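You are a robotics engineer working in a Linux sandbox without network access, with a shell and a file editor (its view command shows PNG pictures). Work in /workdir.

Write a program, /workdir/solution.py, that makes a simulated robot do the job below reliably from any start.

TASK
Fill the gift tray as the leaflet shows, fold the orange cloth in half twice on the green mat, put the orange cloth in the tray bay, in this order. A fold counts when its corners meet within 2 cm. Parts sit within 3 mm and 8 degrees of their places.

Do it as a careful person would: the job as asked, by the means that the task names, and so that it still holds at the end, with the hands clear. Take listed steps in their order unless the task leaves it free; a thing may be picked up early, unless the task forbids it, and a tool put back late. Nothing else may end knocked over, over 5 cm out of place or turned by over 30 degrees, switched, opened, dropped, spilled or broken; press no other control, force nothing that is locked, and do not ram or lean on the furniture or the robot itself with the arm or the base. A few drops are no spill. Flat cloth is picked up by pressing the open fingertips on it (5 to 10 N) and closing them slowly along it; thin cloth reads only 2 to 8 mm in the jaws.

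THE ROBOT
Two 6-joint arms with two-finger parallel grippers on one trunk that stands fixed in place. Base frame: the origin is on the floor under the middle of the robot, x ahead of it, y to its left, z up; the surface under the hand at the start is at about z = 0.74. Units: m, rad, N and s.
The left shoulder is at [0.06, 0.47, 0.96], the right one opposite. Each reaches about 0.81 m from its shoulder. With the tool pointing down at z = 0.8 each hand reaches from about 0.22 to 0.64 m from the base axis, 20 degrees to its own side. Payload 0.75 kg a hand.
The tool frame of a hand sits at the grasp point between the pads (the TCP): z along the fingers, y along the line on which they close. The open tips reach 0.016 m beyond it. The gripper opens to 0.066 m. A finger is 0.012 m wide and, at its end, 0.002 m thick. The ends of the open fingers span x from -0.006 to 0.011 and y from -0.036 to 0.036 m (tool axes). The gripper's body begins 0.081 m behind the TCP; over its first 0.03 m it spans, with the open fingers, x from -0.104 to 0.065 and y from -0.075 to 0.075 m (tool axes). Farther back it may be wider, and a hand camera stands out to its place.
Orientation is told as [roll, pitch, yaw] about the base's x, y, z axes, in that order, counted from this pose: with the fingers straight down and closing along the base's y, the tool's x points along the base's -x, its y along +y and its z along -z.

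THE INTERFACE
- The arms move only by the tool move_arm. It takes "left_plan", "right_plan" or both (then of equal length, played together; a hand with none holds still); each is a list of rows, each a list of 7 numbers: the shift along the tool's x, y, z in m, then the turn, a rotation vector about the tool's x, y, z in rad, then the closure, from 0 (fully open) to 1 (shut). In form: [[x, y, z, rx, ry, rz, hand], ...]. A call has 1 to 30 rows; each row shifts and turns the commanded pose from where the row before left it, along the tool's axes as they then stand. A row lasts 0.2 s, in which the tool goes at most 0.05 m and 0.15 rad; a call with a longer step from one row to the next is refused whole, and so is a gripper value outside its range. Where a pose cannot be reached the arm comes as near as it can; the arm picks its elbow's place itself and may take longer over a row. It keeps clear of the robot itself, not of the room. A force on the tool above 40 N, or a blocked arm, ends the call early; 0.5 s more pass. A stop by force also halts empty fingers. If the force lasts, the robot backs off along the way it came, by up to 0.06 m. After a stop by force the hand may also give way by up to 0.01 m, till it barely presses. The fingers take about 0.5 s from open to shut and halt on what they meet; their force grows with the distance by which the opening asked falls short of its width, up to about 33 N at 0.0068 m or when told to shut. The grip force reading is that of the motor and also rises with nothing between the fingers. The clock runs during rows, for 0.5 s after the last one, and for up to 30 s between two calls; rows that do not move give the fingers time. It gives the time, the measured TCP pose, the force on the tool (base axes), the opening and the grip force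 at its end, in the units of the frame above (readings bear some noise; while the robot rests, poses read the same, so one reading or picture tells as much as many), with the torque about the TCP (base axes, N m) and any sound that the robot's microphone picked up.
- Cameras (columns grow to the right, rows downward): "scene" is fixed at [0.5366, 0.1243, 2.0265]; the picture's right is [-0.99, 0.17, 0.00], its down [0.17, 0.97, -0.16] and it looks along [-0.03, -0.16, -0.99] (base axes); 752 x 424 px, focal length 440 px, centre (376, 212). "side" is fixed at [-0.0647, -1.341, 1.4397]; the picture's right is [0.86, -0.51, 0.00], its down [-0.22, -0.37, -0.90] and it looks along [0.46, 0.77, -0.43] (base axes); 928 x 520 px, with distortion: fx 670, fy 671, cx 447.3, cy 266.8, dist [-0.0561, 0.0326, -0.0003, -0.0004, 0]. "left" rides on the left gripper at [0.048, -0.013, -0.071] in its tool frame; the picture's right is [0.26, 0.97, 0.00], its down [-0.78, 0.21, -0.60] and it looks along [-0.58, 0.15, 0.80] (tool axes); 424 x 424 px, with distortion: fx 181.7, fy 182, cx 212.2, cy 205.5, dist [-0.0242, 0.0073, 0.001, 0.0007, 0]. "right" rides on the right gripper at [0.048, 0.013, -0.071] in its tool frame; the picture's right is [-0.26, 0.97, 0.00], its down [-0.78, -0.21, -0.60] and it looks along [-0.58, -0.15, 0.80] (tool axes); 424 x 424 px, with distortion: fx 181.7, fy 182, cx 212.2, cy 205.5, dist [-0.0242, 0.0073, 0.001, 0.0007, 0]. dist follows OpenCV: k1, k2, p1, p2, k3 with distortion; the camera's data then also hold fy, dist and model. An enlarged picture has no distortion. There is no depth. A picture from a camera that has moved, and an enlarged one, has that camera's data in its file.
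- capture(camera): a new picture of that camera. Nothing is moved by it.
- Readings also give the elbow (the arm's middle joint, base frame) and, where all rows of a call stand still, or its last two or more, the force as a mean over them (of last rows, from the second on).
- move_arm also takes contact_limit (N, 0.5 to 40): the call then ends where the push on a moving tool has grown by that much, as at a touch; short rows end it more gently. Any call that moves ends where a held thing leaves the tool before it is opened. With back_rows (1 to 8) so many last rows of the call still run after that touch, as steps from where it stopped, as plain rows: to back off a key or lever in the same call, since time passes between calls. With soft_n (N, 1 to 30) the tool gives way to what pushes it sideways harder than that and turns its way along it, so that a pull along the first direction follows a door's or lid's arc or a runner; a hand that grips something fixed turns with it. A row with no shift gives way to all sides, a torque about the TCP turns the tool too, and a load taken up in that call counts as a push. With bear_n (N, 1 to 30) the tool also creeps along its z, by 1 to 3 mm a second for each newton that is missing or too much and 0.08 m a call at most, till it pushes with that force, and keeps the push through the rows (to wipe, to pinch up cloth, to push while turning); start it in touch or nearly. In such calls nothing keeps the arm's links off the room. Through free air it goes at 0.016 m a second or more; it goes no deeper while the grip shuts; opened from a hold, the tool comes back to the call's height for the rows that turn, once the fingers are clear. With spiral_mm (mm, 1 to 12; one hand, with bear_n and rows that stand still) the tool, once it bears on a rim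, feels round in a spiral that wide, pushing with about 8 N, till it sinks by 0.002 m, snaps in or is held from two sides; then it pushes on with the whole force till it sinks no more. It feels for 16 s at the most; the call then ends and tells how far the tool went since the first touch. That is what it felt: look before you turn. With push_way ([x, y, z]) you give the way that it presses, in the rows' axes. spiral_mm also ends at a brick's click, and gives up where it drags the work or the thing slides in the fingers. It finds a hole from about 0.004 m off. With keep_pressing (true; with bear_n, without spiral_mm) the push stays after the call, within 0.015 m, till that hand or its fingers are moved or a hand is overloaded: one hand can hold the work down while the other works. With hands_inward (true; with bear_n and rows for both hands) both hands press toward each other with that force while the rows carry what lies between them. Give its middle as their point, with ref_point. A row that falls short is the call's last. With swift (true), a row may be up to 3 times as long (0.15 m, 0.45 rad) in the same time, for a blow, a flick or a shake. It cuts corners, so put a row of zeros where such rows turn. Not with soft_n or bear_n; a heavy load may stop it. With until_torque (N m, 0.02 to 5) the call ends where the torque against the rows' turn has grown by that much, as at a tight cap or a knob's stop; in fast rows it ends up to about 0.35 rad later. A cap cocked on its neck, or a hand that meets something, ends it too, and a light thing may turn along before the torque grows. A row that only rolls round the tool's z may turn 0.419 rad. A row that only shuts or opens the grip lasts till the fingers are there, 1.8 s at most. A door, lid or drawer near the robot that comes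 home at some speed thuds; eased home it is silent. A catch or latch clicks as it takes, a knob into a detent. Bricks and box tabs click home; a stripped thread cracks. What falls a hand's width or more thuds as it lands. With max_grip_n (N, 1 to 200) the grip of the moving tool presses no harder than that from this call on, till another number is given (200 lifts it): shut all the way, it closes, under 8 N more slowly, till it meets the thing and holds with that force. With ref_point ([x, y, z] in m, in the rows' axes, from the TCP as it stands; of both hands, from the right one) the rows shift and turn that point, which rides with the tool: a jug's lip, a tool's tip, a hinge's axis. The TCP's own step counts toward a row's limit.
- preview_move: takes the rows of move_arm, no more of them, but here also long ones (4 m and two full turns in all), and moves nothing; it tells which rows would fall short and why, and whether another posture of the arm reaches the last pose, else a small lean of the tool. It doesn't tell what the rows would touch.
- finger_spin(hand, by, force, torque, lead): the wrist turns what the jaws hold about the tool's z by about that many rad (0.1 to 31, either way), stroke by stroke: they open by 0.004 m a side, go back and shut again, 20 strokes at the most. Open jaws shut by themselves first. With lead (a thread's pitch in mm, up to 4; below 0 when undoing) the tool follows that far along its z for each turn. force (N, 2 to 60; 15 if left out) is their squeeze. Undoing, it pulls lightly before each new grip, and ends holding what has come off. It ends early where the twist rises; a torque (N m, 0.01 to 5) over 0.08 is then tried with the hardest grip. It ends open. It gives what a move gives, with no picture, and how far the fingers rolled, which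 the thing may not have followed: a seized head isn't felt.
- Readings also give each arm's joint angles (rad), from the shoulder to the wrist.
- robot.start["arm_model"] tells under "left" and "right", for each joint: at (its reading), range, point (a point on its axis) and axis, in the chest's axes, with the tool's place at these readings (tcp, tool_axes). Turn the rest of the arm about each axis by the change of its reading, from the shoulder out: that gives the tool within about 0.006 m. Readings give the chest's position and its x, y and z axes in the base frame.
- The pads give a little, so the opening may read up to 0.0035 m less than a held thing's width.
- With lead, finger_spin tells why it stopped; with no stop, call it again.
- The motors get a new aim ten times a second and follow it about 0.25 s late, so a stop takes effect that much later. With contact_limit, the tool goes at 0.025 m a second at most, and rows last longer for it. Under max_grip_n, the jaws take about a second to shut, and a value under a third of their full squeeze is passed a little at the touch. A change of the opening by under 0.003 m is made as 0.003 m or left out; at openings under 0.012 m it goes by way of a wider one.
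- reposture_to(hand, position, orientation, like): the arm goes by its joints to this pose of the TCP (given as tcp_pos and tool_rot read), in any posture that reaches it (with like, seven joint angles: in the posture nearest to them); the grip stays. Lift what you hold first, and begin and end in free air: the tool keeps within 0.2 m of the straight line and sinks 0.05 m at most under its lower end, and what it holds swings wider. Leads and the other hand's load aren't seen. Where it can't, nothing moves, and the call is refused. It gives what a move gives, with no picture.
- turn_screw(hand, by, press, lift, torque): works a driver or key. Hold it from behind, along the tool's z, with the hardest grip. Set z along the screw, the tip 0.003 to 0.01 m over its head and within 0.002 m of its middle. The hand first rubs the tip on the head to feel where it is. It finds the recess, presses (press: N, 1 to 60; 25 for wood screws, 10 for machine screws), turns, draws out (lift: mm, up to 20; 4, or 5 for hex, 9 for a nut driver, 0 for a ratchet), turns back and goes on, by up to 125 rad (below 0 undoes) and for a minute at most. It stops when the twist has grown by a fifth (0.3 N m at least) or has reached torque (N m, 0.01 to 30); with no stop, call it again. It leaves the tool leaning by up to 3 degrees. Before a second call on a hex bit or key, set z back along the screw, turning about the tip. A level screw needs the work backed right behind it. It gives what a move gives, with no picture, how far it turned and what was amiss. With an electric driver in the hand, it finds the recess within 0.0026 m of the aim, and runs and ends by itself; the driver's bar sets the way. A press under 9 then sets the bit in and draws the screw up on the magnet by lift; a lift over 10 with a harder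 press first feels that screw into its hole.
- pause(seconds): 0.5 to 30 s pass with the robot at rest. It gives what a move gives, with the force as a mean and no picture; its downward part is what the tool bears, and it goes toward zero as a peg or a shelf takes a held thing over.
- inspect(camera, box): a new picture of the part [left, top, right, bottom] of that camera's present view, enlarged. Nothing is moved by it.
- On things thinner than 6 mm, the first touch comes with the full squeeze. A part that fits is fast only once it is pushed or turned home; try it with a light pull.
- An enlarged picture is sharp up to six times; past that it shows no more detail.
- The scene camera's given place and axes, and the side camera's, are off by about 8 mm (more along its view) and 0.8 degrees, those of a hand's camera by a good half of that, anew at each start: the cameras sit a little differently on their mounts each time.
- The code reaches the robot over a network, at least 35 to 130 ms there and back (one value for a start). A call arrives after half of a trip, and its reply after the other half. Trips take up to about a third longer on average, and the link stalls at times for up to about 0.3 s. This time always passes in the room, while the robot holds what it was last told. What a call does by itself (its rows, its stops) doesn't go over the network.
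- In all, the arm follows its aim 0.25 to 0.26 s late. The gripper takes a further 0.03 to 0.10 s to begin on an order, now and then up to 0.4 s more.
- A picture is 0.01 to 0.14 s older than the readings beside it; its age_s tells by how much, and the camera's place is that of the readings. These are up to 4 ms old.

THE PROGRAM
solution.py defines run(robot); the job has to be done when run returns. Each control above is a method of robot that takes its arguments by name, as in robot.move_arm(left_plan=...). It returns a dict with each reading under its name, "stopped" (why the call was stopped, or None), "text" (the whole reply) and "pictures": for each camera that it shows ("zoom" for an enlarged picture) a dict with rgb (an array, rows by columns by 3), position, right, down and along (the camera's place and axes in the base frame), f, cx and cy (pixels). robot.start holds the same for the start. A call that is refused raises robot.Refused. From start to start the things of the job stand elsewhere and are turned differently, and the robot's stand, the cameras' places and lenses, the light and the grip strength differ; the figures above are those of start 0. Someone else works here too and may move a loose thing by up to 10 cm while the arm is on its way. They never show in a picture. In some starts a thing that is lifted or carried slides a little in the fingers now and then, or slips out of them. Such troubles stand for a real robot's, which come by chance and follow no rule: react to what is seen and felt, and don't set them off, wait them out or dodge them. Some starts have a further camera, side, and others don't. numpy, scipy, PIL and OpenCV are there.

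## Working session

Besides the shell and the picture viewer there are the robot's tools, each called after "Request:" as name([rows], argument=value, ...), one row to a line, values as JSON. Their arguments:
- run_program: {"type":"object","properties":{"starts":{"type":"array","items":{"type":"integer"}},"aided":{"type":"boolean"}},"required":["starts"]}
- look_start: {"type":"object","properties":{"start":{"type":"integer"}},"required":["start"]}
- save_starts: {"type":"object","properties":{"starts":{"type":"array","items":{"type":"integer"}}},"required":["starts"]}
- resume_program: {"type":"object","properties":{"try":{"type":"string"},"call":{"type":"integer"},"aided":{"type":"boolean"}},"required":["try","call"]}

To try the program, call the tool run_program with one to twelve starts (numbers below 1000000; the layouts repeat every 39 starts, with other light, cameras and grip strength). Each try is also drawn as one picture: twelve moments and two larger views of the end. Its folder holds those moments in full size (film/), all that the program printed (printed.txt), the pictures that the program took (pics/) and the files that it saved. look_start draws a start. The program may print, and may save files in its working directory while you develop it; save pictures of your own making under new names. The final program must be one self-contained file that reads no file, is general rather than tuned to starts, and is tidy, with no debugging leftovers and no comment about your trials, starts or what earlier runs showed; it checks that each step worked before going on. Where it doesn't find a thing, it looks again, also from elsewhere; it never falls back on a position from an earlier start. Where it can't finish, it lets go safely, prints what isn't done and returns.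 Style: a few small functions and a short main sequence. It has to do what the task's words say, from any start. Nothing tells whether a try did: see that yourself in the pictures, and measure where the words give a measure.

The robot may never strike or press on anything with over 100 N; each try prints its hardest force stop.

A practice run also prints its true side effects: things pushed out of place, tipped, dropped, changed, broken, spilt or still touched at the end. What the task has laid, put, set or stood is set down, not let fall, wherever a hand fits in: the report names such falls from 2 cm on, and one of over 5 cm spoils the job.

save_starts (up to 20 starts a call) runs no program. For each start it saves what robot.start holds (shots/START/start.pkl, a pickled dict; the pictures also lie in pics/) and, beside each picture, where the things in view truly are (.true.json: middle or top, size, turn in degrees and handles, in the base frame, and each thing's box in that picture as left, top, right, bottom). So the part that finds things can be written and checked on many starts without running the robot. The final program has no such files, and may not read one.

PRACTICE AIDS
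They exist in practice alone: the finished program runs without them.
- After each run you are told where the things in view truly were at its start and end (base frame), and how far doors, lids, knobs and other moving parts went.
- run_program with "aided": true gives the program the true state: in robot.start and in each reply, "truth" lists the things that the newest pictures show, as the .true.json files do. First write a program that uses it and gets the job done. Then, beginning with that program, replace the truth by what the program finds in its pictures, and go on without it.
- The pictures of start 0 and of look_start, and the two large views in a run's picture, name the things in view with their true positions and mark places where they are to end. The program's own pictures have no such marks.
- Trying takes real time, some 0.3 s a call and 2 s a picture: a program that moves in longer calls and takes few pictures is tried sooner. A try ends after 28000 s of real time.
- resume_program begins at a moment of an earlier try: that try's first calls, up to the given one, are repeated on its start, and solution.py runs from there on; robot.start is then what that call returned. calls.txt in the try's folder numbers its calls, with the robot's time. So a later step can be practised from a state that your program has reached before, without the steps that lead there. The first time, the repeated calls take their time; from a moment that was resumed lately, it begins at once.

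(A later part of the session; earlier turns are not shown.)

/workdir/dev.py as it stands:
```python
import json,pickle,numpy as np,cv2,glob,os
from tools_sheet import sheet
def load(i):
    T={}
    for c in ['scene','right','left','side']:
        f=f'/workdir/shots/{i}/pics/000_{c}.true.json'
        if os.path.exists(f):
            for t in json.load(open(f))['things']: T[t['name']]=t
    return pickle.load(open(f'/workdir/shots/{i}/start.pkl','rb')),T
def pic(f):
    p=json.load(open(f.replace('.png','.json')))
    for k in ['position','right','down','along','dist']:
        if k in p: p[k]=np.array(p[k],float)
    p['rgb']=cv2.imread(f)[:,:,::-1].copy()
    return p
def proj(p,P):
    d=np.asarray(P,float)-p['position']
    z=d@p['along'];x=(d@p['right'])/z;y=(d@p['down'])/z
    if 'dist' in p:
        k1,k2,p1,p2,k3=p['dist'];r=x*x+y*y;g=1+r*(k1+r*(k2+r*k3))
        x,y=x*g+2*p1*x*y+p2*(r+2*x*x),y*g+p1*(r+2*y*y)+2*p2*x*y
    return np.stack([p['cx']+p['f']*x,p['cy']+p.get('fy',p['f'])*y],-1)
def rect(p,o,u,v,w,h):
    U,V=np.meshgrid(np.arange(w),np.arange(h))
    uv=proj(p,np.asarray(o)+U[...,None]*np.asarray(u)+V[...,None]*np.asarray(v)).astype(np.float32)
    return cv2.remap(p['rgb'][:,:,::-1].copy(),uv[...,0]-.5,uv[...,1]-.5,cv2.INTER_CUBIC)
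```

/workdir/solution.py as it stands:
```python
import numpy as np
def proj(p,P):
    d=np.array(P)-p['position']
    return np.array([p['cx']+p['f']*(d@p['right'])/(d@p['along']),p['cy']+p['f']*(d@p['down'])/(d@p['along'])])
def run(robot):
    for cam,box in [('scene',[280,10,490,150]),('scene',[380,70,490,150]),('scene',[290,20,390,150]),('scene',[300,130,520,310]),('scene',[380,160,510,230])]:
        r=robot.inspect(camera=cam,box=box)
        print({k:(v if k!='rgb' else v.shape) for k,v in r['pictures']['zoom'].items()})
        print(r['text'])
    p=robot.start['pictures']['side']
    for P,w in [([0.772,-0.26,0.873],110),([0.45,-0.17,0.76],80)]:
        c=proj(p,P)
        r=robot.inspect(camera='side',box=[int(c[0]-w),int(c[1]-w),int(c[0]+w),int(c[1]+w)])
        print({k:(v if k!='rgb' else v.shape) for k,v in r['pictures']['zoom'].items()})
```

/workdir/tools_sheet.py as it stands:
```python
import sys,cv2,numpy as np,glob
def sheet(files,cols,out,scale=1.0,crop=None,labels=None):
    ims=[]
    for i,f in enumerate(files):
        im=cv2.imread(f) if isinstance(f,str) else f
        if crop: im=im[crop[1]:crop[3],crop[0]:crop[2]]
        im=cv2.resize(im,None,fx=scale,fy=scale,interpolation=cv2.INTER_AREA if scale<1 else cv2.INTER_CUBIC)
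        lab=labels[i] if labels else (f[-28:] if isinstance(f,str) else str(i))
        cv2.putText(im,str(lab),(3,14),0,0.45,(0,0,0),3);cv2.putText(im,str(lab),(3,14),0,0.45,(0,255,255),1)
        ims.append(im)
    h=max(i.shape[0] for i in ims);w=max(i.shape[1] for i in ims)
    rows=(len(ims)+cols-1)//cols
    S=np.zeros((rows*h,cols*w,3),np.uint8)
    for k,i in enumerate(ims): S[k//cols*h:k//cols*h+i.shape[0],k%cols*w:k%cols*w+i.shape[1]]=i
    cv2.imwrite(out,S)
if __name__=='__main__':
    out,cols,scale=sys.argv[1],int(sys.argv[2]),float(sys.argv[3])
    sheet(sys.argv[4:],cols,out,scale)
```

View /workdir/tmp/a.png

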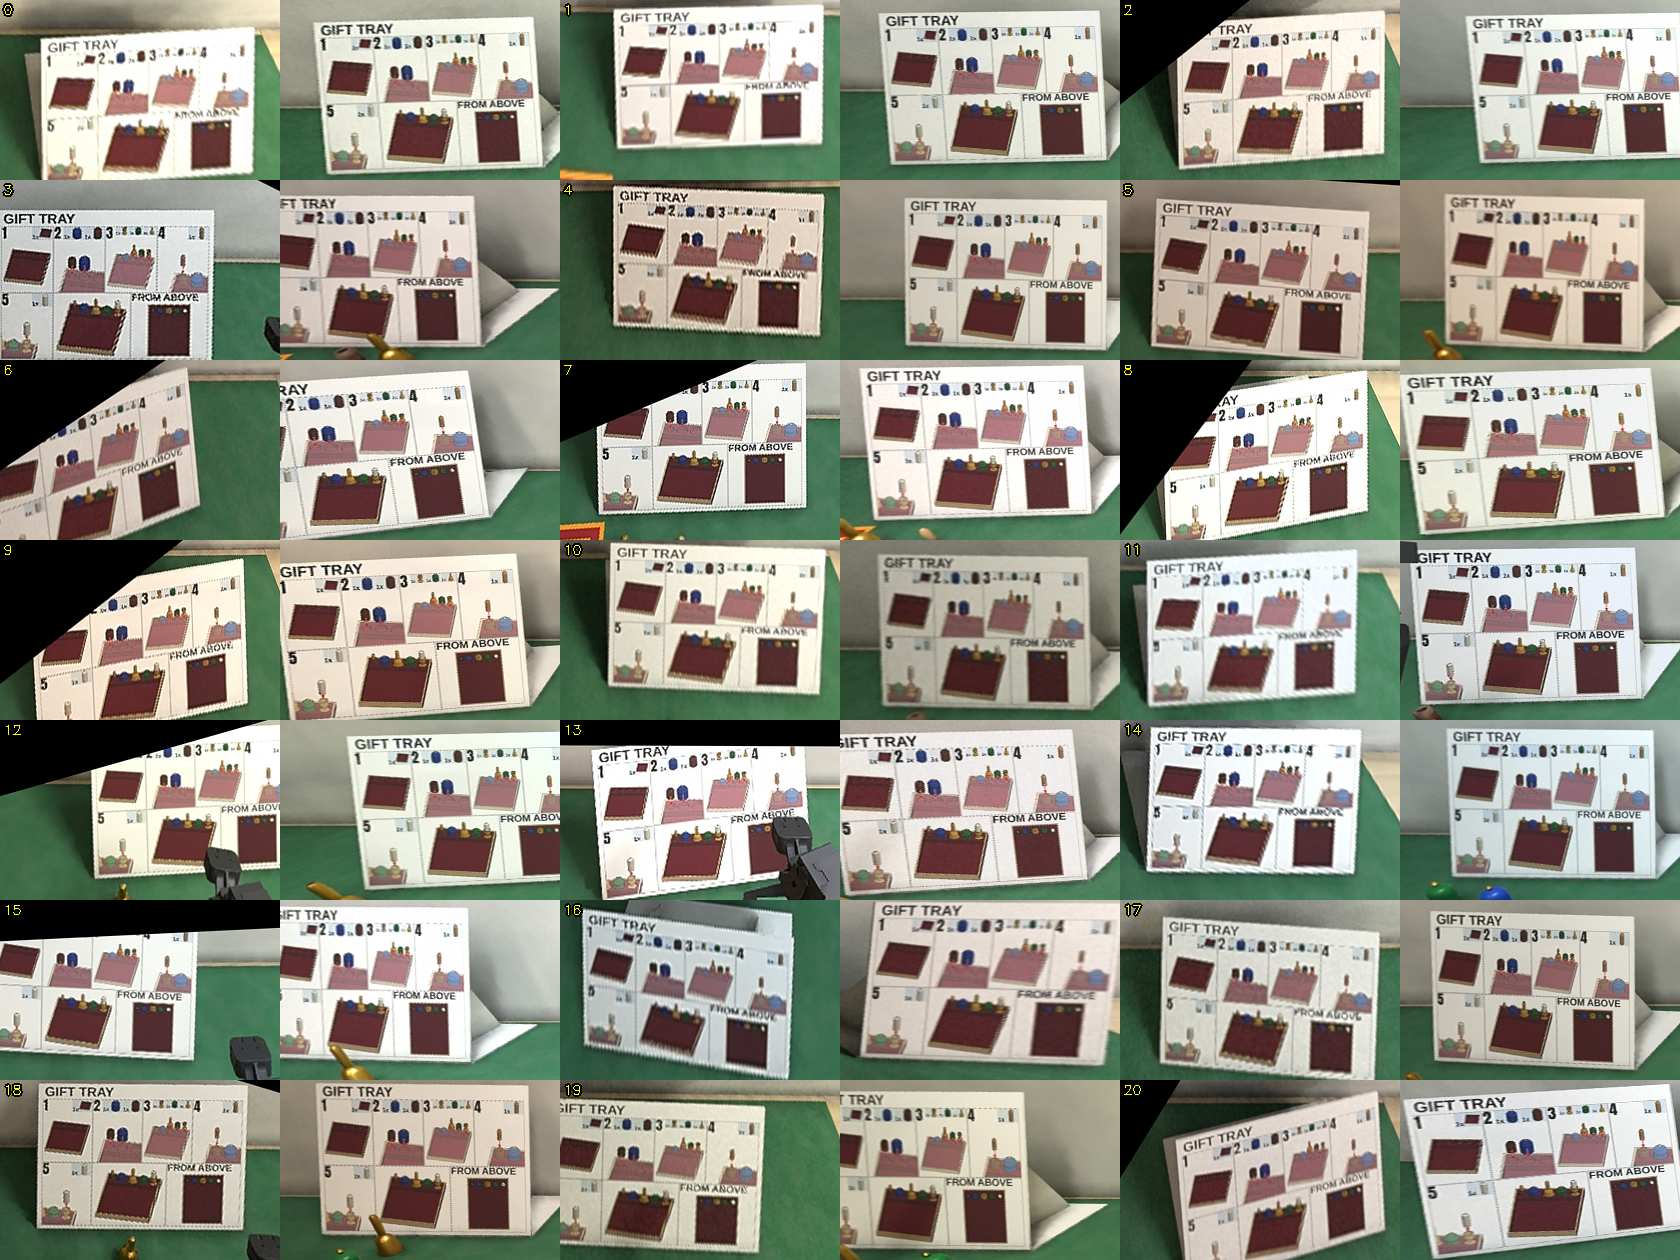

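View /workdir/tmp/c.png

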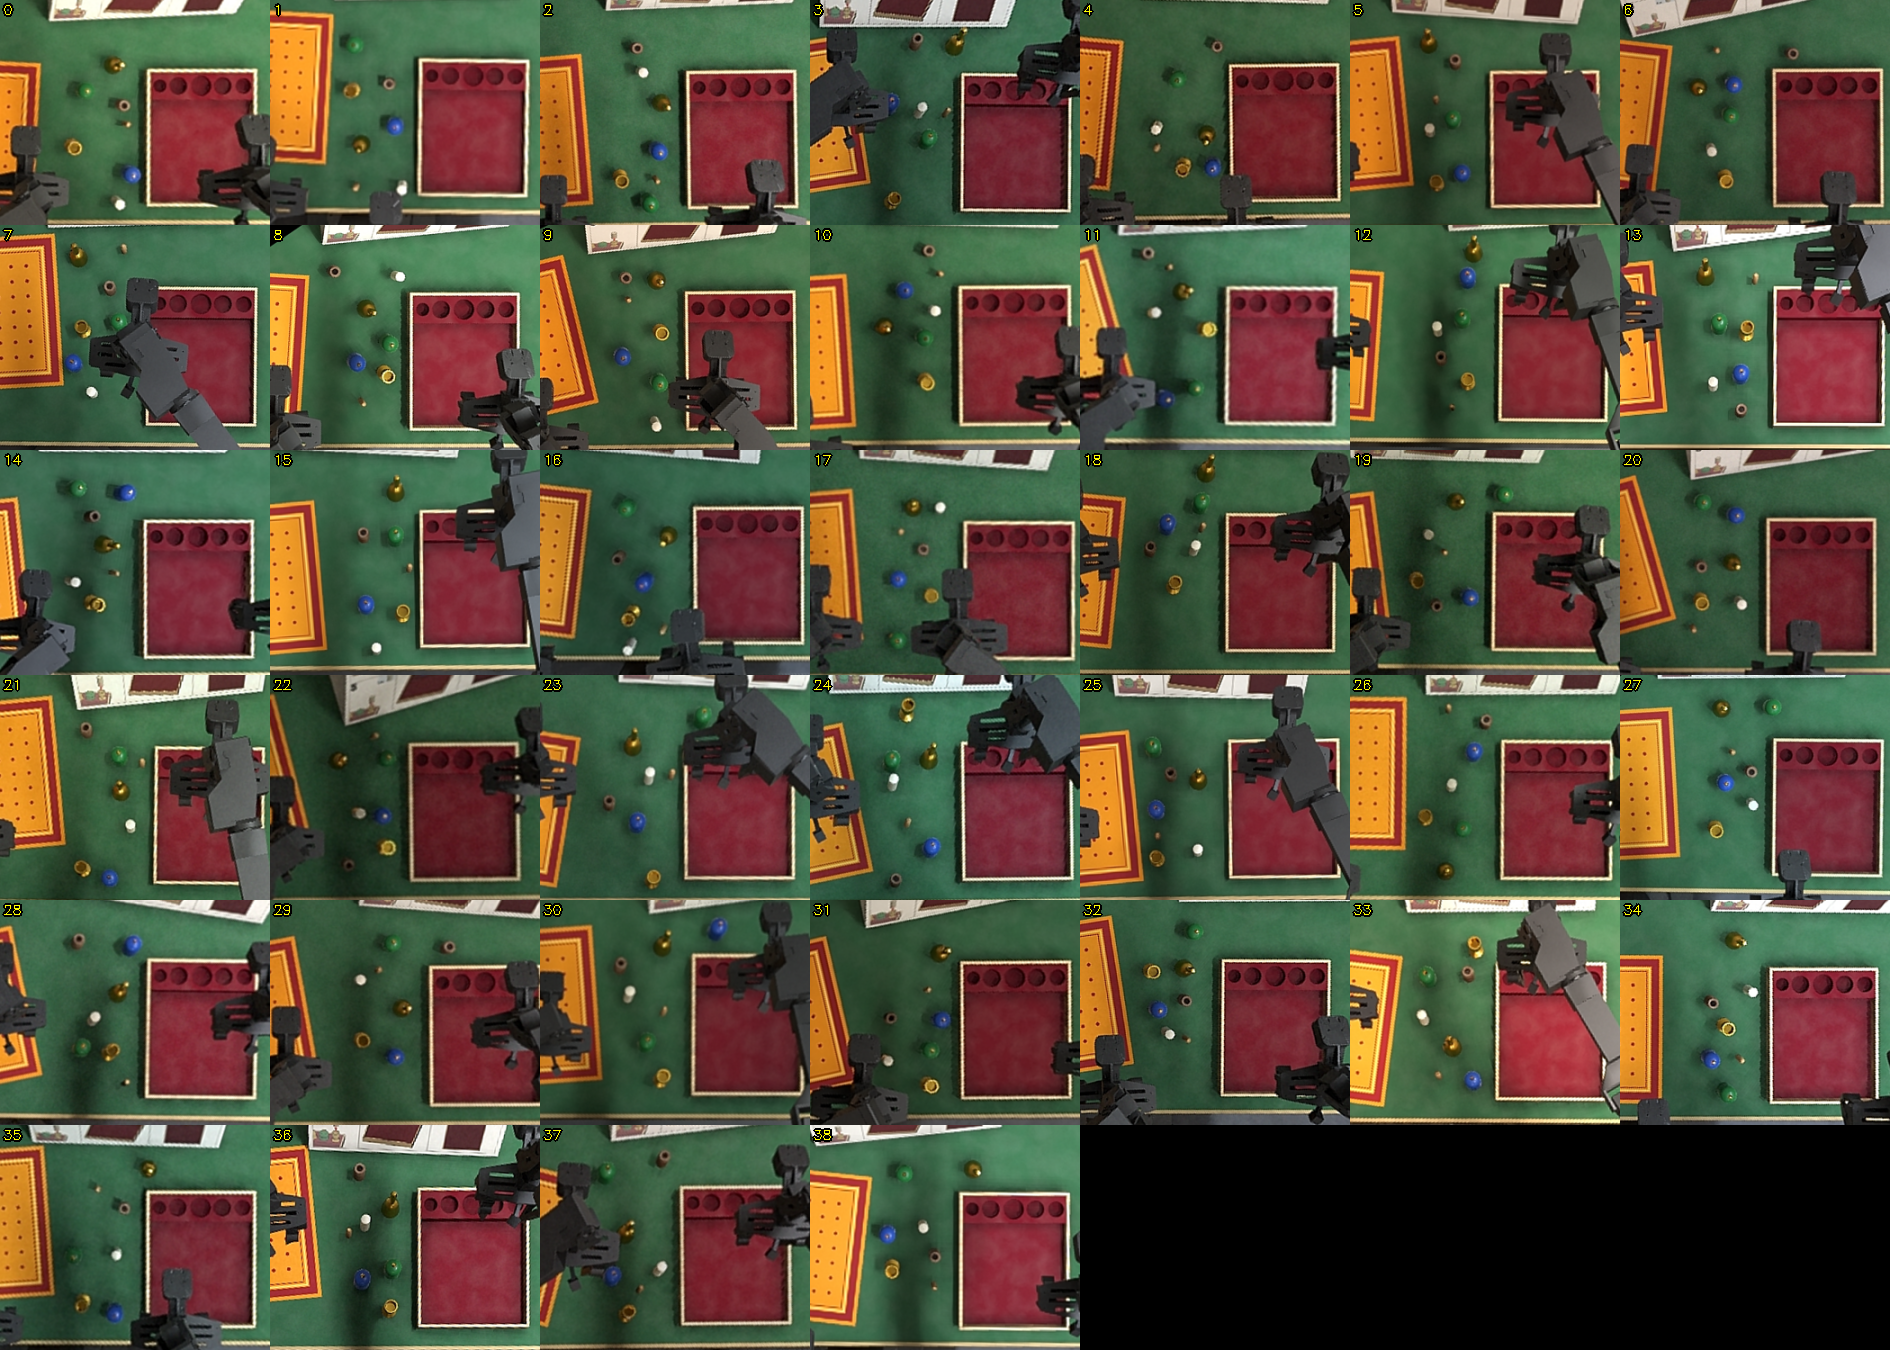

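```bash
cd /workdir; python3 - <<'E'
from dev import *
im=cv2.imread('tmp/b.png');cv2.imwrite('tmp/b.png',cv2.resize(im,None,fx=.75,fy=.75,interpolation=cv2.INTER_AREA))
N=['incense stand','blue powder jar','brass bell','green powder jar','brass candlestick','white candle','stubby incense stick']
R=[];gaps=[]
for i in range(39):
    s,T=load(i)
    tr=np.array(T['red-lined gift tray']['centre'])
    P=np.array([T[n]['centre'] for n in N]);r=np.array([T[n]['size'][0]/2 for n in N])
    R.append(np.c_[P[:,:2],P[:,:2]-tr[:2],np.hypot(P[:,0]-.06,P[:,1]+.47)])
    D=np.linalg.norm(P[:,None,:2]-P[None,:,:2],axis=2)+np.eye(7)
    gaps.append((D.min().round(3),(D-r[:,None]-r[None]).min().round(3)))
R=np.array(R);print(R.min((0,1)),R.max((0,1)));print(sorted(map(lambda g:(float(g[0]),float(g[1])),gaps)))
print(np.sort(R[:,:,4].max(1)).round(2))
E
```

```text
[ 0.238      -0.418      -0.158       0.067       0.27846903] [0.668      0.005      0.25       0.298      0.68823325]
[(0.041, 0.025), (0.043, 0.024), (0.046, 0.028), (0.047, 0.03), (0.048, 0.02), (0.048, 0.029), (0.048, 0.032), (0.05, 0.034), (0.051, 0.028), (0.052, 0.024), (0.052, 0.028), (0.053, 0.029), (0.053, 0.029), (0.054, 0.038), (0.056, 0.027), (0.056, 0.032), (0.057, 0.035), (0.06, 0.029), (0.06, 0.031), (0.06, 0.032), (0.06, 0.038), (0.06, 0.04), (0.062, 0.024), (0.063, 0.029), (0.063, 0.034), (0.064, 0.03), (0.065, 0.036), (0.065, 0.038), (0.067, 0.044), (0.068, 0.032), (0.068, 0.042), (0.068, 0.044), (0.069, 0.035), (0.071, 0.04), (0.072, 0.036), (0.072, 0.041), (0.074, 0.042), (0.077, 0.044), (0.086, 0.049)]
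[0.55 0.57 0.57 0.58 0.58 0.59 0.59 0.6  0.6  0.61 0.61 0.62 0.62 0.62
 0.63 0.63 0.63 0.63 0.63 0.64 0.64 0.64 0.64 0.64 0.64 0.65 0.65 0.65
 0.66 0.66 0.66 0.66 0.67 0.67 0.67 0.68 0.68 0.68 0.69]
```

View /workdir/tmp/b.png

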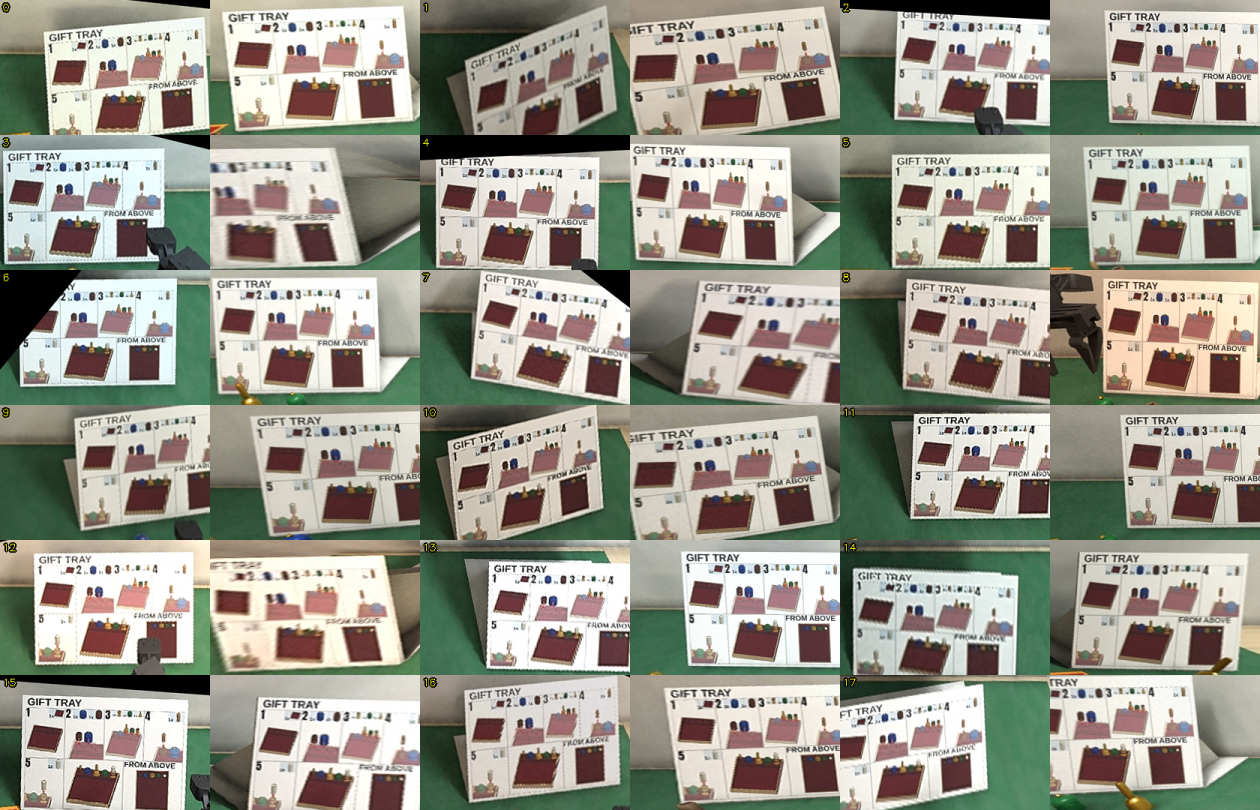

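```bash
cd /workdir; cat > base.py <<'E'
import numpy as np, cv2, pickle, time
from scipy.spatial.transform import Rotation as Rot
R0=np.diag([-1.,1,-1])
def rpy(r): return Rot.from_euler('xyz',r).as_matrix()@R0
def ori(yaw=0,tilt=0): return rpy([0,-np.radians(tilt),np.radians(yaw)])
def rv(R): return Rot.from_matrix(R).as_rotvec()
def ex(v): return Rot.from_rotvec(v).as_matrix()
LOG=[]
class Arm:
    def __init__(s,robot,side):
        s.robot,s.side=robot,side; s.r=robot.start; s.cp,s.cR=s.pose(); s.grip=0.
    def pose(s): return np.array(s.r[s.side+'_tcp_pos']),rpy(s.r[s.side+'_tool_rot'])
    def rows(s,p,R=None,grip=None,step=0.03,turn=0.12,n=1,hold=0):
        R=s.cR if R is None else R; p=np.array(p,float)
        g0=s.grip; grip=g0 if grip is None else grip
        w=rv(s.cR.T@R); d=p-s.cp
        n=max(n,int(np.ceil(max(np.linalg.norm(d)/step,np.linalg.norm(w)/turn))))
        out=[]
        for i in range(n):
            out.append([*(s.cR.T@d/n),*(w/n),g0+(grip-g0)*(i+1)/n]); s.cR=s.cR@ex(w/n)
        s.cp=p; s.grip=grip
        return [[float(x) for x in r] for r in out]+[[0,0,0,0,0,0,grip]]*hold
    def play(s,rows,tag='',**kw):
        t=time.time()
        for i in range(0,len(rows),30):
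            s.r=s.robot.move_arm(**{s.side+'_plan':rows[i:i+30]},**kw)
        s.show(tag,time.time()-t)
        return s.r
    def show(s,tag,dt=0):
        p,R=s.pose();r=s.r
        print(tag,'t=%.1f'%r['time_s'],'cmd',s.cp.round(4),'err',((p-s.cp)*1000).round(1),np.degrees(rv(R@s.cR.T)).round(2),'F',r[s.side+'_contact_force'],'w',r[s.side+'_grip_width'],r[s.side+'_gripper_force'],r['stopped'] or '','rt %.1f'%dt)
    def go(s,p,R=None,grip=None,tag='',kw={},**k): return s.play(s.rows(p,R,grip,**k),tag,**kw)
E
cat base.py > solution.py; cat >> solution.py <<'E'
def run(robot):
    a=Arm(robot,'right');l=Arm(robot,'left')
    a.go(a.cp,tag='zero'); print(a.r['text']); print(a.r.keys(),a.r['pictures'].keys())
    a.go(a.cp,tag='zero')
    a.go([.45,-.38,.90],tag='move')
    a.go(a.cp,tag='zero')
    a.go(a.cp,tag='zero',hold=5)
    for ax in range(3):
        for d in [2,2,2,2,2,-2,-2,-2,-2,-2]:
            a.go(a.cp+np.eye(3)[ax]*d/1000,tag='small')
    print(robot.preview_move(right_plan=[[-.25,0.2,0.1,0,0,0,0]])['text'])
E
```

```text
(no output)
```

Request:
run_program(starts=[0])

```text
start 0: the program ran to its end; ended at 31 s after 36 calls; force stops 0; side effects: none; picture: runs/005_start0/film.png
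truly, at the start (base frame, m): incense stand middle [0.468, -0.21, 0.757], turned -124.0 degrees; blue powder jar middle [0.315, -0.227, 0.765], turned -81.0 degrees; brass bell middle [0.558, -0.192, 0.779], turned -79.0 degrees; green powder jar middle [0.501, -0.125, 0.765], turned -156.0 degrees; brass candlestick middle [0.375, -0.098, 0.763], turned -52.0 degrees; white candle middle [0.251, -0.197, 0.765], turned 13.0 degrees; stubby incense stick middle [0.426, -0.217, 0.758], turned 46.0 degrees; orange cloth middle [0.4, 0.147, 0.742], its own corners [[0.238, 0.32, 0.74], [0.222, -0.01, 0.74], [0.561, -0.027, 0.74], [0.578, 0.303, 0.74]], 100% lying open; green mat top [0.547, -0.08, 0.74], turned -90.0 degrees; tray bay top [0.365, -0.385, 0.745], turned -90.0 degrees; red-lined gift tray middle [0.396, -0.385, 0.752], turned -90.0 degrees
truly, at the end (base frame, m): incense stand middle [0.468, -0.21, 0.757], turned -124.0 degrees; blue powder jar middle [0.315, -0.227, 0.765], turned -81.0 degrees; brass bell middle [0.558, -0.192, 0.779], turned -79.0 degrees; green powder jar middle [0.501, -0.125, 0.765], turned -156.0 degrees; brass candlestick middle [0.375, -0.098, 0.763], turned -52.0 degrees; white candle middle [0.251, -0.197, 0.765], turned 13.0 degrees; stubby incense stick middle [0.426, -0.217, 0.758], turned 46.0 degrees; orange cloth middle [0.4, 0.147, 0.742], its own corners [[0.238, 0.32, 0.74], [0.222, -0.01, 0.74], [0.561, -0.027, 0.74], [0.578, 0.303, 0.74]], 100% lying open; green mat top [0.547, -0.08, 0.74], turned -90.0 degrees; tray bay top [0.365, -0.385, 0.745], turned -90.0 degrees; red-lined gift tray middle [0.396, -0.385, 0.752], turned -90.0 degrees; leaflet middle [0.763, -0.252, 0.873], turned -88.0 degrees; wick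 packet middle [0.447, -0.775, 0.755], turned -93.0 degrees; gold parcel middle [0.337, -0.775, 0.757], turned -85.0 degrees
rr [-0.4 -0.7 -5.4] [0.11 0.8  0.06] F [8.0, 3.4, -1.4] w 0.066 0.1  rt 0.5
small t=16.4 cmd [ 0.45  -0.376  0.9  ] err [-0.9  0.2 -5.5] [0.11 0.8  0.06] F [5.4, 1.6, -2.8] w 0.066 0.2  rt 0.5
small t=17.2 cmd [ 0.45  -0.374  0.9  ] err [-1.4 -0.3 -5.2] [0.11 0.8  0.06] F [3.6, 0.7, -1.5] w 0.066 0.1  rt 0.5
small t=18.0 cmd [ 0.45  -0.372  0.9  ] err [-1.8 -0.1 -5.2] [-0.    0.69  0.06] F [2.1, 0.0, -2.9] w 0.066 0.0  rt 0.6
small t=18.8 cmd [ 0.45 -0.37  0.9 ] err [-2.2 -0.7 -5.1] [-0.    0.69  0.  ] F [-2.3, -1.4, -3.3] w 0.066 0.1  rt 0.5
small t=19.6 cmd [ 0.45  -0.372  0.9  ] err [-2.2  1.5 -4.9] [ 0.11  0.69 -0.  ] F [3.4, 0.7, -2.2] w 0.066 0.0  rt 0.6
small t=20.5 cmd [ 0.45  -0.374  0.9  ] err [-1.7  2.  -4.8] [ 0.11  0.69 -0.  ] F [1.3, 0.6, -2.7] w 0.066 0.2  rt 0.5
small t=21.3 cmd [ 0.45  -0.376  0.9  ] err [-1.1  1.9 -4.4] [ 0.11  0.69 -0.  ] F [6.0, 2.2, -2.6] w 0.066 0.1  rt 0.5
small t=22.1 cmd [ 0.45  -0.378  0.9  ] err [-0.8  2.4 -4.5] [ 0.11  0.69 -0.  ] F [5.8, 2.2, -2.8] w 0.066 0.0  rt 0.5
small t=22.9 cmd [ 0.45 -0.38  0.9 ] err [-0.2  1.6 -4.9] [ 0.11  0.69 -0.  ] F [6.6, 2.7, -0.5] w 0.066 0.0  rt 0.5
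small t=23.7 cmd [ 0.45  -0.38   0.902] err [-0.3  1.5 -6.8] [ 0.11  0.69 -0.  ] F [5.0, 1.1, -2.7] w 0.066 0.0  rt 0.7
small t=24.5 cmd [ 0.45  -0.38   0.904] err [-1.5  1.5 -8.1] [ 0.05  1.03 -0.06] F [4.7, 1.4, -5.1] w 0.066 0.0  rt 0.5
small t=25.4 cmd [ 0.45  -0.38   0.906] err [-2.4  1.  -8.1] [ 0.05  1.03 -0.06] F [4.5, 0.9, -4.2] w 0.066 0.0  rt 0.6
small t=26.2 cmd [ 0.45  -0.38   0.908] err [-2.7  1.  -8.8] [-0.   1.2  0. ] F [1.4, 0.6, -4.8] w 0.066 0.0  rt 0.6
small t=27.0 cmd [ 0.45 -0.38  0.91] err [-2.7  0.9 -9.3] [-0.   1.2  0. ] F [0.9, -0.1, -4.8] w 0.066 0.1  rt 0.5
small t=27.8 cmd [ 0.45  -0.38   0.908] err [-2.6  1.  -7. ] [-0.    1.15  0.  ] F [-0.1, 0.3, -3.4] w 0.066 0.0  rt 0.5
small t=28.6 cmd [ 0.45  -0.38   0.906] err [-1.7  1.2 -4.7] [ 0.11  0.86 -0.06] F [4.8, 1.0, -2.9] w 0.066 0.1  rt 0.5
small t=29.4 cmd [ 0.45  -0.38   0.904] err [-0.6  1.2 -2.9] [ 0.11  0.52 -0.06] F [5.7, 2.1, -0.5] w 0.066 0.0  rt 0.6
small t=30.2 cmd [ 0.45  -0.38   0.902] err [ 0.1  1.6 -1. ] [ 0.23  0.34 -0.  ] F [5.3, 2.4, 0.6] w 0.066 0.1  rt 0.5
small t=31.1 cmd [ 0.45 -0.38  0.9 ] err [-0.2  1.4 -0.2] [ 0.23  0.12 -0.06] F [4.7, 1.4, 1.1] w 0.066 0.1  rt 0.5
right hand would fall short: row 1 (row 1: joint 2 at its end (1 is at the shoulder); short by 0.113 m and 0.0 rad; no clear posture reaches the last pose from here)
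```

```bash
cd /workdir; head -50 runs/005_start0/printed.txt
```

```text
zero t=0.8 cmd [ 0.3648 -0.2956  1.0803] err [-0.7 -0.3 -0.1] [-0.12  0.23 -0.06] F [-2.3, -1.9, -2.3] w 0.066 0.1  rt 0.4
time_s: 0.8
left_tcp_pos: [0.3487, 0.0497, 1.0069]
left_tool_rot: [0.012, 0.009, -0.005]
left_contact_force: [-1.3, 1.8, -0.3]
left_mean force: [-1.01, 1.58, -0.3]
left_torque: [0.1, 0.07, -0.02]
left_grip_width: 0.066
left_gripper_force: 0.0
left_joint angles: [0.969, 0.581, 0.0, 0.894, 0.0, 1.682, 0.963]
left_elbow: [0.182, 0.2928, 1.178]
right_tcp_pos: [0.3641, -0.2959, 1.0802]
right_tool_rot: [-0.011, 0.014, 0.003]
right_contact_force: [-2.3, -1.9, -2.3]
right_mean force: [-2.33, -1.36, -2.52]
right_torque: [0.1, -0.2, -0.01]
right_grip_width: 0.066
right_gripper_force: 0.1
right_joint angles: [0.52, -0.017, 0.0, 1.524, -0.002, 1.651, 0.517]
right_elbow: [0.107, -0.4431, 1.261]
right joints allow a turn about the tool's z of: [2.443, -3.491]
chest position: [-0.0001, 0.0, 0.96]
chest axes: [[1.0, 0.0, 0.0], [0.0, 1.0, 0.0], [0.0, 0.0, 1.0]]
dict_keys(['stopped', 'text', 'time_s', 'left_tcp_pos', 'left_tool_rot', 'left_contact_force', 'left_mean force', 'left_torque', 'left_grip_width', 'left_gripper_force', 'left_joint angles', 'left_elbow', 'right_tcp_pos', 'right_tool_rot', 'right_contact_force', 'right_mean force', 'right_torque', 'right_grip_width', 'right_gripper_force', 'right_joint angles', 'right_elbow', "right joints allow a turn about the tool's z of", 'chest position', 'chest axes', 'pictures']) dict_keys([])
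zero t=1.6 cmd [ 0.3648 -0.2956  1.0803] err [-0.6 -0.3 -0.1] [-0.12  0.23 -0.06] F [-3.4, -2.7, -2.7] w 0.066 0.0  rt 0.3
move t=3.8 cmd [ 0.45 -0.38  0.9 ] err [0.4 1.5 4.9] [ 0.23 -0.06 -0.12] F [1.1, -0.2, 2.8] w 0.066 0.1  rt 0.9
zero t=4.7 cmd [ 0.45 -0.38  0.9 ] err [0.5 1.5 4.5] [ 0.23 -0.06 -0.12] F [0.0, -0.2, 3.6] w 0.066 0.1  rt 0.3
zero t=6.5 cmd [ 0.45 -0.38  0.9 ] err [0.4 1.5 4. ] [ 0.23  0.   -0.12] F [-0.9, -0.3, 2.1] w 0.066 0.0  rt 0.6
small t=7.2 cmd [ 0.452 -0.38   0.9  ] err [-1.5  1.5  1.6] [ 0.23  0.12 -0.  ] F [-1.7, 0.5, 1.6] w 0.066 0.0  rt 0.6
small t=8.2 cmd [ 0.454 -0.38   0.9  ] err [-2.1  1.4  1.3] [ 0.34 -0.06  0.11] F [-7.0, -1.5, -0.4] w 0.066 0.0  rt 0.6
small t=9.0 cmd [ 0.456 -0.38   0.9  ] err [-2.7  1.1  0.8] [ 0.34 -0.06 -0.  ] F [-7.9, -2.2, -0.5] w 0.066 0.0  rt 0.6
small t=9.8 cmd [ 0.458 -0.38   0.9  ] err [-2.2  1.6  0.7] [ 0.34 -0.06 -0.  ] F [-6.9, -2.1, -1.0] w 0.066 0.1  rt 0.6
small t=10.7 cmd [ 0.46 -0.38  0.9 ] err [-2.   1.2  0.8] [ 0.34 -0.06 -0.  ] F [-8.3, -1.1, -0.7] w 0.066 0.0  rt 0.5
small t=11.5 cmd [ 0.458 -0.38   0.9  ] err [0.4 1.4 0.7] [ 0.34 -0.06 -0.  ] F [2.3, -0.7, 0.5] w 0.066 0.0  rt 0.5
small t=12.3 cmd [ 0.456 -0.38   0.9  ] err [ 0.6  0.9 -1.1] [ 0.23  0.23 -0.  ] F [4.7, 1.5, 0.7] w 0.066 0.0  rt 0.7
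small t=13.1 cmd [ 0.454 -0.38   0.9  ] err [ 0.5  0.4 -2.9] [ 0.11  0.52 -0.06] F [7.3, 1.3, 0.4] w 0.066 0.1  rt 0.5
small t=13.9 cmd [ 0.452 -0.38   0.9  ] err [-0.1 -0.1 -5.5] [-0.    0.92 -0.06] F [9.2, 1.6, -1.3] w 0.066 0.1  rt 0.5
small t=14.8 cmd [ 0.45 -0.38  0.9 ] err [ 0.2 -0.6 -5.6] [-0.    0.92 -0.06] F [9.2, 1.6, -1.9] w 0.066 0.1  rt 0.5
small t=15.6 cmd [ 0.45  -0.378  0.9  ] err [-0.4 -0.7 -5.4] [0.11 0.8  0.06] F [8.0, 3.4, -1.4] w 0.066 0.1  rt 0.5
small t=16.4 cmd [ 0.45  -0.376  0.9  ] err [-0.9  0.2 -5.5] [0.11 0.8  0.06] F [5.4, 1.6, -2.8] w 0.066 0.2  rt 0.5
small t=17.2 cmd [ 0.45  -0.374  0.9  ] err [-1.4 -0.3 -5.2] [0.11 0.8  0.06] F [3.6, 0.7, -1.5] w 0.066 0.1  rt 0.5
small t=18.0 cmd [ 0.45  -0.372  0.9  ] err [-1.8 -0.1 -5.2] [-0.    0.69  0.06] F [2.1, 0.0, -2.9] w 0.066 0.0  rt 0.6
small t=18.8 cmd [ 0.45 -0.37  0.9 ] err [-2.2 -0.7 -5.1] [-0.    0.69  0.  ] F [-2.3, -1.4, -3.3] w 0.066 0.1  rt 0.5
small t=19.6 cmd [ 0.45  -0.372  0.9  ] err [-2.2  1.5 -4.9] [ 0.11  0.69 -0.  ] F [3.4, 0.7, -2.2] w 0.066 0.0  rt 0.6
small t=20.5 cmd [ 0.45  -0.374  0.9  ] err [-1.7  2.  -4.8] [ 0.11  0.69 -0.  ] F [1.3, 0.6, -2.7] w 0.066 0.2  rt 0.5
small t=21.3 cmd [ 0.45  -0.376  0.9  ] err [-1.1  1.9 -4.4] [ 0.11  0.69 -0.  ] F [6.0, 2.2, -2.6] w 0.066 0.1  rt 0.5
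small t=22.1 cmd [ 0.45  -0.378  0.9  ] err [-0.8  2.4 -4.5] [ 0.11  0.69 -0.  ] F [5.8, 2.2, -2.8] w 0.066 0.0  rt 0.5
small t=22.9 cmd [ 0.45 -0.38  0.9 ] err [-0.2  1.6 -4.9] [ 0.11  0.69 -0.  ] F [6.6, 2.7, -0.5] w 0.066 0.0  rt 0.5
small t=23.7 cmd [ 0.45  -0.38   0.902] err [-0.3  1.5 -6.8] [ 0.11  0.69 -0.  ] F [5.0, 1.1, -2.7] w 0.066 0.0  rt 0.7
small t=24.5 cmd [ 0.45  -0.38   0.904] err [-1.5  1.5 -8.1] [ 0.05  1.03 -0.06] F [4.7, 1.4, -5.1] w 0.066 0.0  rt 0.5
```

```bash
cd /workdir; cat >> base.py <<'E'
def proj(p,P):
    d=np.asarray(P,float)-p['position']
    z=d@p['along'];x=(d@p['right'])/z;y=(d@p['down'])/z
    if 'dist' in p:
        k1,k2,p1,p2,k3=p['dist'];r=x*x+y*y;g=1+r*(k1+r*(k2+r*k3))
        x,y=x*g+2*p1*x*y+p2*(r+2*x*x),y*g+p1*(r+2*y*y)+2*p2*x*y
    return np.stack([p['cx']+p['f']*x,p['cy']+p.get('fy',p['f'])*y],-1)
def zoom(robot,cam,P,w,h=None):
    p=robot.start['pictures'][cam];c=proj(p,P);H,W=p['rgb'].shape[:2];h=h or w
    return robot.inspect(camera=cam,box=[int(max(0,c[0]-w)),int(max(0,c[1]-h)),int(min(W,c[0]+w)),int(min(H,c[1]+h))])
E
cat base.py > solution.py; cat >> solution.py <<'E'
def run(robot):
    a=Arm(robot,'right');l=Arm(robot,'left')
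    T={t['name']:t for t in robot.start['truth']}
    tr=np.array(T['red-lined gift tray']['centre'])
    D=[]
    def keep(tag,r):
        D.append((tag,{k:v for k,v in r.items() if k!='pictures'},dict(r['pictures']),a.cp.copy(),a.cR.copy()))
    l.go([.25,.45,1.0],ori(0))
    a.go([.3,-.7,1.0],ori(-40))
    keep('s',zoom(robot,'scene',tr,80))
    keep('s',zoom(robot,'scene',tr+[.115,0,0],62,35))
    keep('side',zoom(robot,'side',tr+[.115,0,0],80,43))
    for n,t in T.items():
        if 'tilt' in t and t['size'][0]<.05: keep(n,zoom(robot,'side',t['centre'],76,42))
    for (dx,dy,z,yaw,tilt) in [(0,0,.95,0,0),(.06,0,.90,0,0),(.116,0,.85,0,0),(.116,0,.85,45,0),(.116,0,.85,90,0),(.116,-.09,.85,90,0),(.116,.09,.85,90,0),(.116,.09,.85,90,20),(.116,.09,.81,90,0),(.116,.09,.85,0,0),(.116,.09,.85,-90,0),(.116,0,.85,-90,0),(.116,-.09,.85,-90,0),(0,.2,.88,0,0),(0,.2,.88,-90,0),(-.1,.2,.88,-45,0),(.2,.2,.88,30,25),(0,0,.95,0,0),(.116,0,.85,0,0)]:
        a.go([tr[0]+dx,tr[1]+dy,z],ori(yaw,tilt),hold=1)
        t=time.time();keep('hand',robot.capture(camera='right'));print('cap',time.time()-t)
    for g in [.25,.5,.75,1]:
        a.go(a.cp,grip=g,hold=3)
        keep('fing',robot.capture(camera='right'))
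    keep('fingz',robot.inspect(camera='right',box=[150,120,290,260]))
    keep('side',zoom(robot,'side',a.cp+[0,0,.06],150,90))
    pickle.dump((T,D),open('data1.pkl','wb'))
E
```

```text
(no output)
```

Request:
run_program(starts=[8], aided=true)

```text
start 8: the program ran to its end; ended at 61 s after 60 calls; force stops 0; side effects: none; picture: runs/006_start8/film.png
truly, at the start (base frame, m): incense stand middle [0.596, -0.095, 0.757], turned 161.0 degrees; blue powder jar middle [0.394, -0.145, 0.765], turned -51.0 degrees; brass bell middle [0.511, -0.171, 0.779], turned -92.0 degrees; green powder jar middle [0.437, -0.217, 0.765], turned 135.0 degrees; brass candlestick middle [0.368, -0.21, 0.763], turned 116.0 degrees; white candle middle [0.586, -0.235, 0.765], turned 67.0 degrees; stubby incense stick middle [0.305, -0.158, 0.758], turned 50.0 degrees; orange cloth middle [0.426, 0.134, 0.742], its own corners [[0.266, 0.308, 0.74], [0.246, -0.021, 0.74], [0.586, -0.042, 0.74], [0.605, 0.288, 0.74]], 100% lying open; green mat top [0.547, -0.08, 0.74], turned -90.0 degrees; tray bay top [0.365, -0.385, 0.745], turned -90.0 degrees; red-lined gift tray middle [0.396, -0.385, 0.752], turned -90.0 degrees; leaflet middle [0.772, -0.271, 0.873], turned -84.0 degrees
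truly, at the end (base frame, m): incense stand middle [0.596, -0.095, 0.757], turned 161.0 degrees; blue powder jar middle [0.394, -0.145, 0.765], turned -51.0 degrees; brass bell middle [0.511, -0.171, 0.779], turned -92.0 degrees; green powder jar middle [0.437, -0.217, 0.765], turned 135.0 degrees; brass candlestick middle [0.368, -0.21, 0.763], turned 116.0 degrees; white candle middle [0.586, -0.235, 0.765], turned 67.0 degrees; stubby incense stick middle [0.305, -0.158, 0.758], turned 50.0 degrees; orange cloth middle [0.426, 0.134, 0.742], its own corners [[0.266, 0.308, 0.74], [0.246, -0.021, 0.74], [0.586, -0.042, 0.74], [0.605, 0.288, 0.74]], 100% lying open; green mat top [0.547, -0.08, 0.74], turned -90.0 degrees; tray bay top [0.365, -0.385, 0.745], turned -90.0 degrees; red-lined gift tray middle [0.396, -0.385, 0.752], turned -90.0 degrees; leaflet middle [0.772, -0.271, 0.873], turned -84.0 degrees; floor fan vanes middle [0.447, 0.785, 0.99], turned to 0.0 degrees (shut 0.0, open 180.0); wick packet middle [0.447, -0.775, 0.755], turned -93.0 degrees; gold parcel middle [0.337, -0.775, 0.757], turned -85.0 degrees
truly, parts that move: floor fan vanes turns from 0 (shut) to 180 (open) degrees: 0 at the start, 0 to 0 on the way, 0 at the end; teal box lid flap turns from 90 (shut) to 0 (open) degrees: 0 at the start, 0 to 0 on the way, 0 at the end; teal box left lid wing turns from 90 (shut) to 0 (open) degrees: 0 at the start, 0 to 0 on the way, 0 at the end; teal box lid turns from 90 (shut) to 0 (open) degrees: 0 at the start, 0 to 0 on the way, 0 at the end
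.7  0.3  0.2] [ 0.17  0.29 -0.5 ] F [-5.3, -1.3, 1.3] w 0.066 0.0  rt 0.8
cap 0.6816678047180176
 t=20.3 cmd [ 0.512 -0.475  0.85 ] err [-0.1  0.9 -7.4] [ 0.29  1.2  -0.39] F [9.8, -0.5, -2.0] w 0.066 0.1  rt 0.5
cap 0.5460512638092041
 t=22.4 cmd [ 0.512 -0.295  0.85 ] err [-1.3  0.9  1.7] [ 0.11 -0.11  0.18] F [-8.7, -3.4, 0.5] w 0.066 0.1  rt 0.8
cap 0.5422327518463135
 t=23.9 cmd [ 0.512 -0.295  0.85 ] err [-0.9  0.  -8.7] [-0.17  1.29 -0.04] F [10.6, 2.5, -2.5] w 0.066 0.1  rt 0.6
cap 0.7076499462127686
 t=25.4 cmd [ 0.512 -0.295  0.81 ] err [-0.3  0.3  0.4] [ 0.52 -0.12 -0.1 ] F [-8.4, -2.5, 0.5] w 0.066 0.0  rt 0.5
cap 0.5387027263641357
 t=29.2 cmd [ 0.512 -0.295  0.85 ] err [ -3.3  -1.  -10.4] [-0.29  1.32  0.4 ] F [2.8, 1.7, -4.4] w 0.066 0.1  rt 1.3
cap 0.618290901184082
 t=32.9 cmd [ 0.512 -0.295  0.85 ] err [-2.  -0.5 -7.6] [-0.28  1.2  -0.19] F [5.2, 0.9, -3.3] w 0.066 0.1  rt 1.3
cap 0.7390193939208984
 t=34.4 cmd [ 0.512 -0.385  0.85 ] err [-0.4 -0.4 -9.8] [ 0.    1.32 -0.41] F [9.7, 1.6, -2.6] w 0.066 0.2  rt 0.6
cap 0.6188533306121826
 t=35.9 cmd [ 0.512 -0.475  0.85 ] err [ -0.8   0.8 -11. ] [ 0.4   1.09 -0.29] F [10.7, 0.6, -2.4] w 0.066 0.0  rt 0.6
cap 0.562004804611206
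 t=39.7 cmd [ 0.396 -0.185  0.88 ] err [ 0.7 -3.7 -0.4] [-0.   -0.11 -0.4 ] F [-5.4, -5.6, -0.5] w 0.066 0.1  rt 1.3
cap 0.7779257297515869
 t=43.4 cmd [ 0.396 -0.185  0.88 ] err [ 0.3 -1.7 -0.1] [-0.23 -0.12  0.22] F [-3.2, -2.9, 0.9] w 0.066 0.1  rt 1.3
cap 0.5881428718566895
 t=45.7 cmd [ 0.296 -0.185  0.88 ] err [ 1.6  1.1 -4.6] [-0.85  0.29 -0.61] F [4.8, 6.1, -1.9] w 0.066 0.2  rt 0.8
cap 0.6370160579681396
 t=49.0 cmd [ 0.596 -0.185  0.88 ] err [-2.3  1.2  0.1] [-0.19  0.11 -0.25] F [-9.7, -5.5, 0.1] w 0.066 0.1  rt 1.2
cap 0.5412161350250244
 t=51.9 cmd [ 0.396 -0.385  0.95 ] err [ 0.4 -1.4 -2.4] [0.11 0.29 0.23] F [6.5, 1.1, -2.4] w 0.066 0.0  rt 1.1
cap 0.6333606243133545
 t=54.0 cmd [ 0.512 -0.385  0.85 ] err [-3.4 -2.4 -0.1] [ 0.11  0.52 -0.  ] F [-8.0, -1.0, 1.9] w 0.066 0.1  rt 0.8
cap 0.5259866714477539
 t=55.8 cmd [ 0.512 -0.385  0.85 ] err [-2.  -1.9  0.3] [ 0.29  0.11 -0.  ] F [-4.9, -0.7, 1.4] w 0.05 0.1  rt 0.6
 t=57.5 cmd [ 0.512 -0.385  0.85 ] err [-1.8 -1.9  0.2] [ 0.29  0.11 -0.  ] F [-2.0, 0.1, 1.7] w 0.033 0.0  rt 0.6
 t=59.2 cmd [ 0.512 -0.385  0.85 ] err [-1.7 -1.9  0.1] [ 0.29  0.11 -0.  ] F [-1.4, 0.0, 1.8] w 0.017 0.1  rt 0.6
 t=60.9 cmd [ 0.512 -0.385  0.85 ] err [-1.6 -1.9  0.1] [ 0.29  0.   -0.  ] F [-2.2, -0.9, 1.4] w 0.0 26.0  rt 0.6
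```

```bash
cd /workdir; d=$(ls -d runs/*start8|tail -1); ls $d $d/pics | grep -v json| tr '\n' ' '; python3 - <<E
from dev import *
f=sorted(glob.glob('$d/pics/*zoom.png'))
ims=[cv2.imread(x) for x in f]
c=[cv2.resize(im[im.shape[0]//2-150:im.shape[0]//2+150,im.shape[1]//2-110:im.shape[1]//2+110],None,fx=1,fy=1) for im in ims[3:10]]
sheet(c,7,'tmp/b.png')
sheet(f[:3]+f[-1:],2,'tmp/a.png',0.9)
a=cv2.imread('tmp/a.png');b=cv2.imread('tmp/b.png')
S=np.zeros((a.shape[0]+b.shape[0],max(a.shape[1],b.shape[1]),3),np.uint8);S[:a.shape[0],:a.shape[1]]=a;S[a.shape[0]:,:b.shape[1]]=b;cv2.imwrite('tmp/a.png',S)
sheet(sorted(glob.glob('$d/pics/*right.png'))[1:]+f[-2:-1],6,'tmp/b.png',0.75)
E
```

```text
runs/006_start8: calls.txt data1.pkl film film.png pics printed.txt solution.py  runs/006_start8/pics: 000_left.png 000_right.png 000_scene.png 000_side.png 004_zoom.png 005_zoom.png 006_zoom.png 007_zoom.png 008_zoom.png 009_zoom.png 010_zoom.png 011_zoom.png 012_zoom.png 013_zoom.png 015_right.png 018_right.png 020_right.png 022_right.png 025_right.png 027_right.png 029_right.png 032_right.png 034_right.png 037_right.png 039_right.png 042_right.png 044_right.png 047_right.png 049_right.png 052_right.png 054_right.png 057_right.png 059_right.png 061_right.png 064_right.png 066_right.png 068_right.png 069_zoom.png 070_zoom.png 
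```

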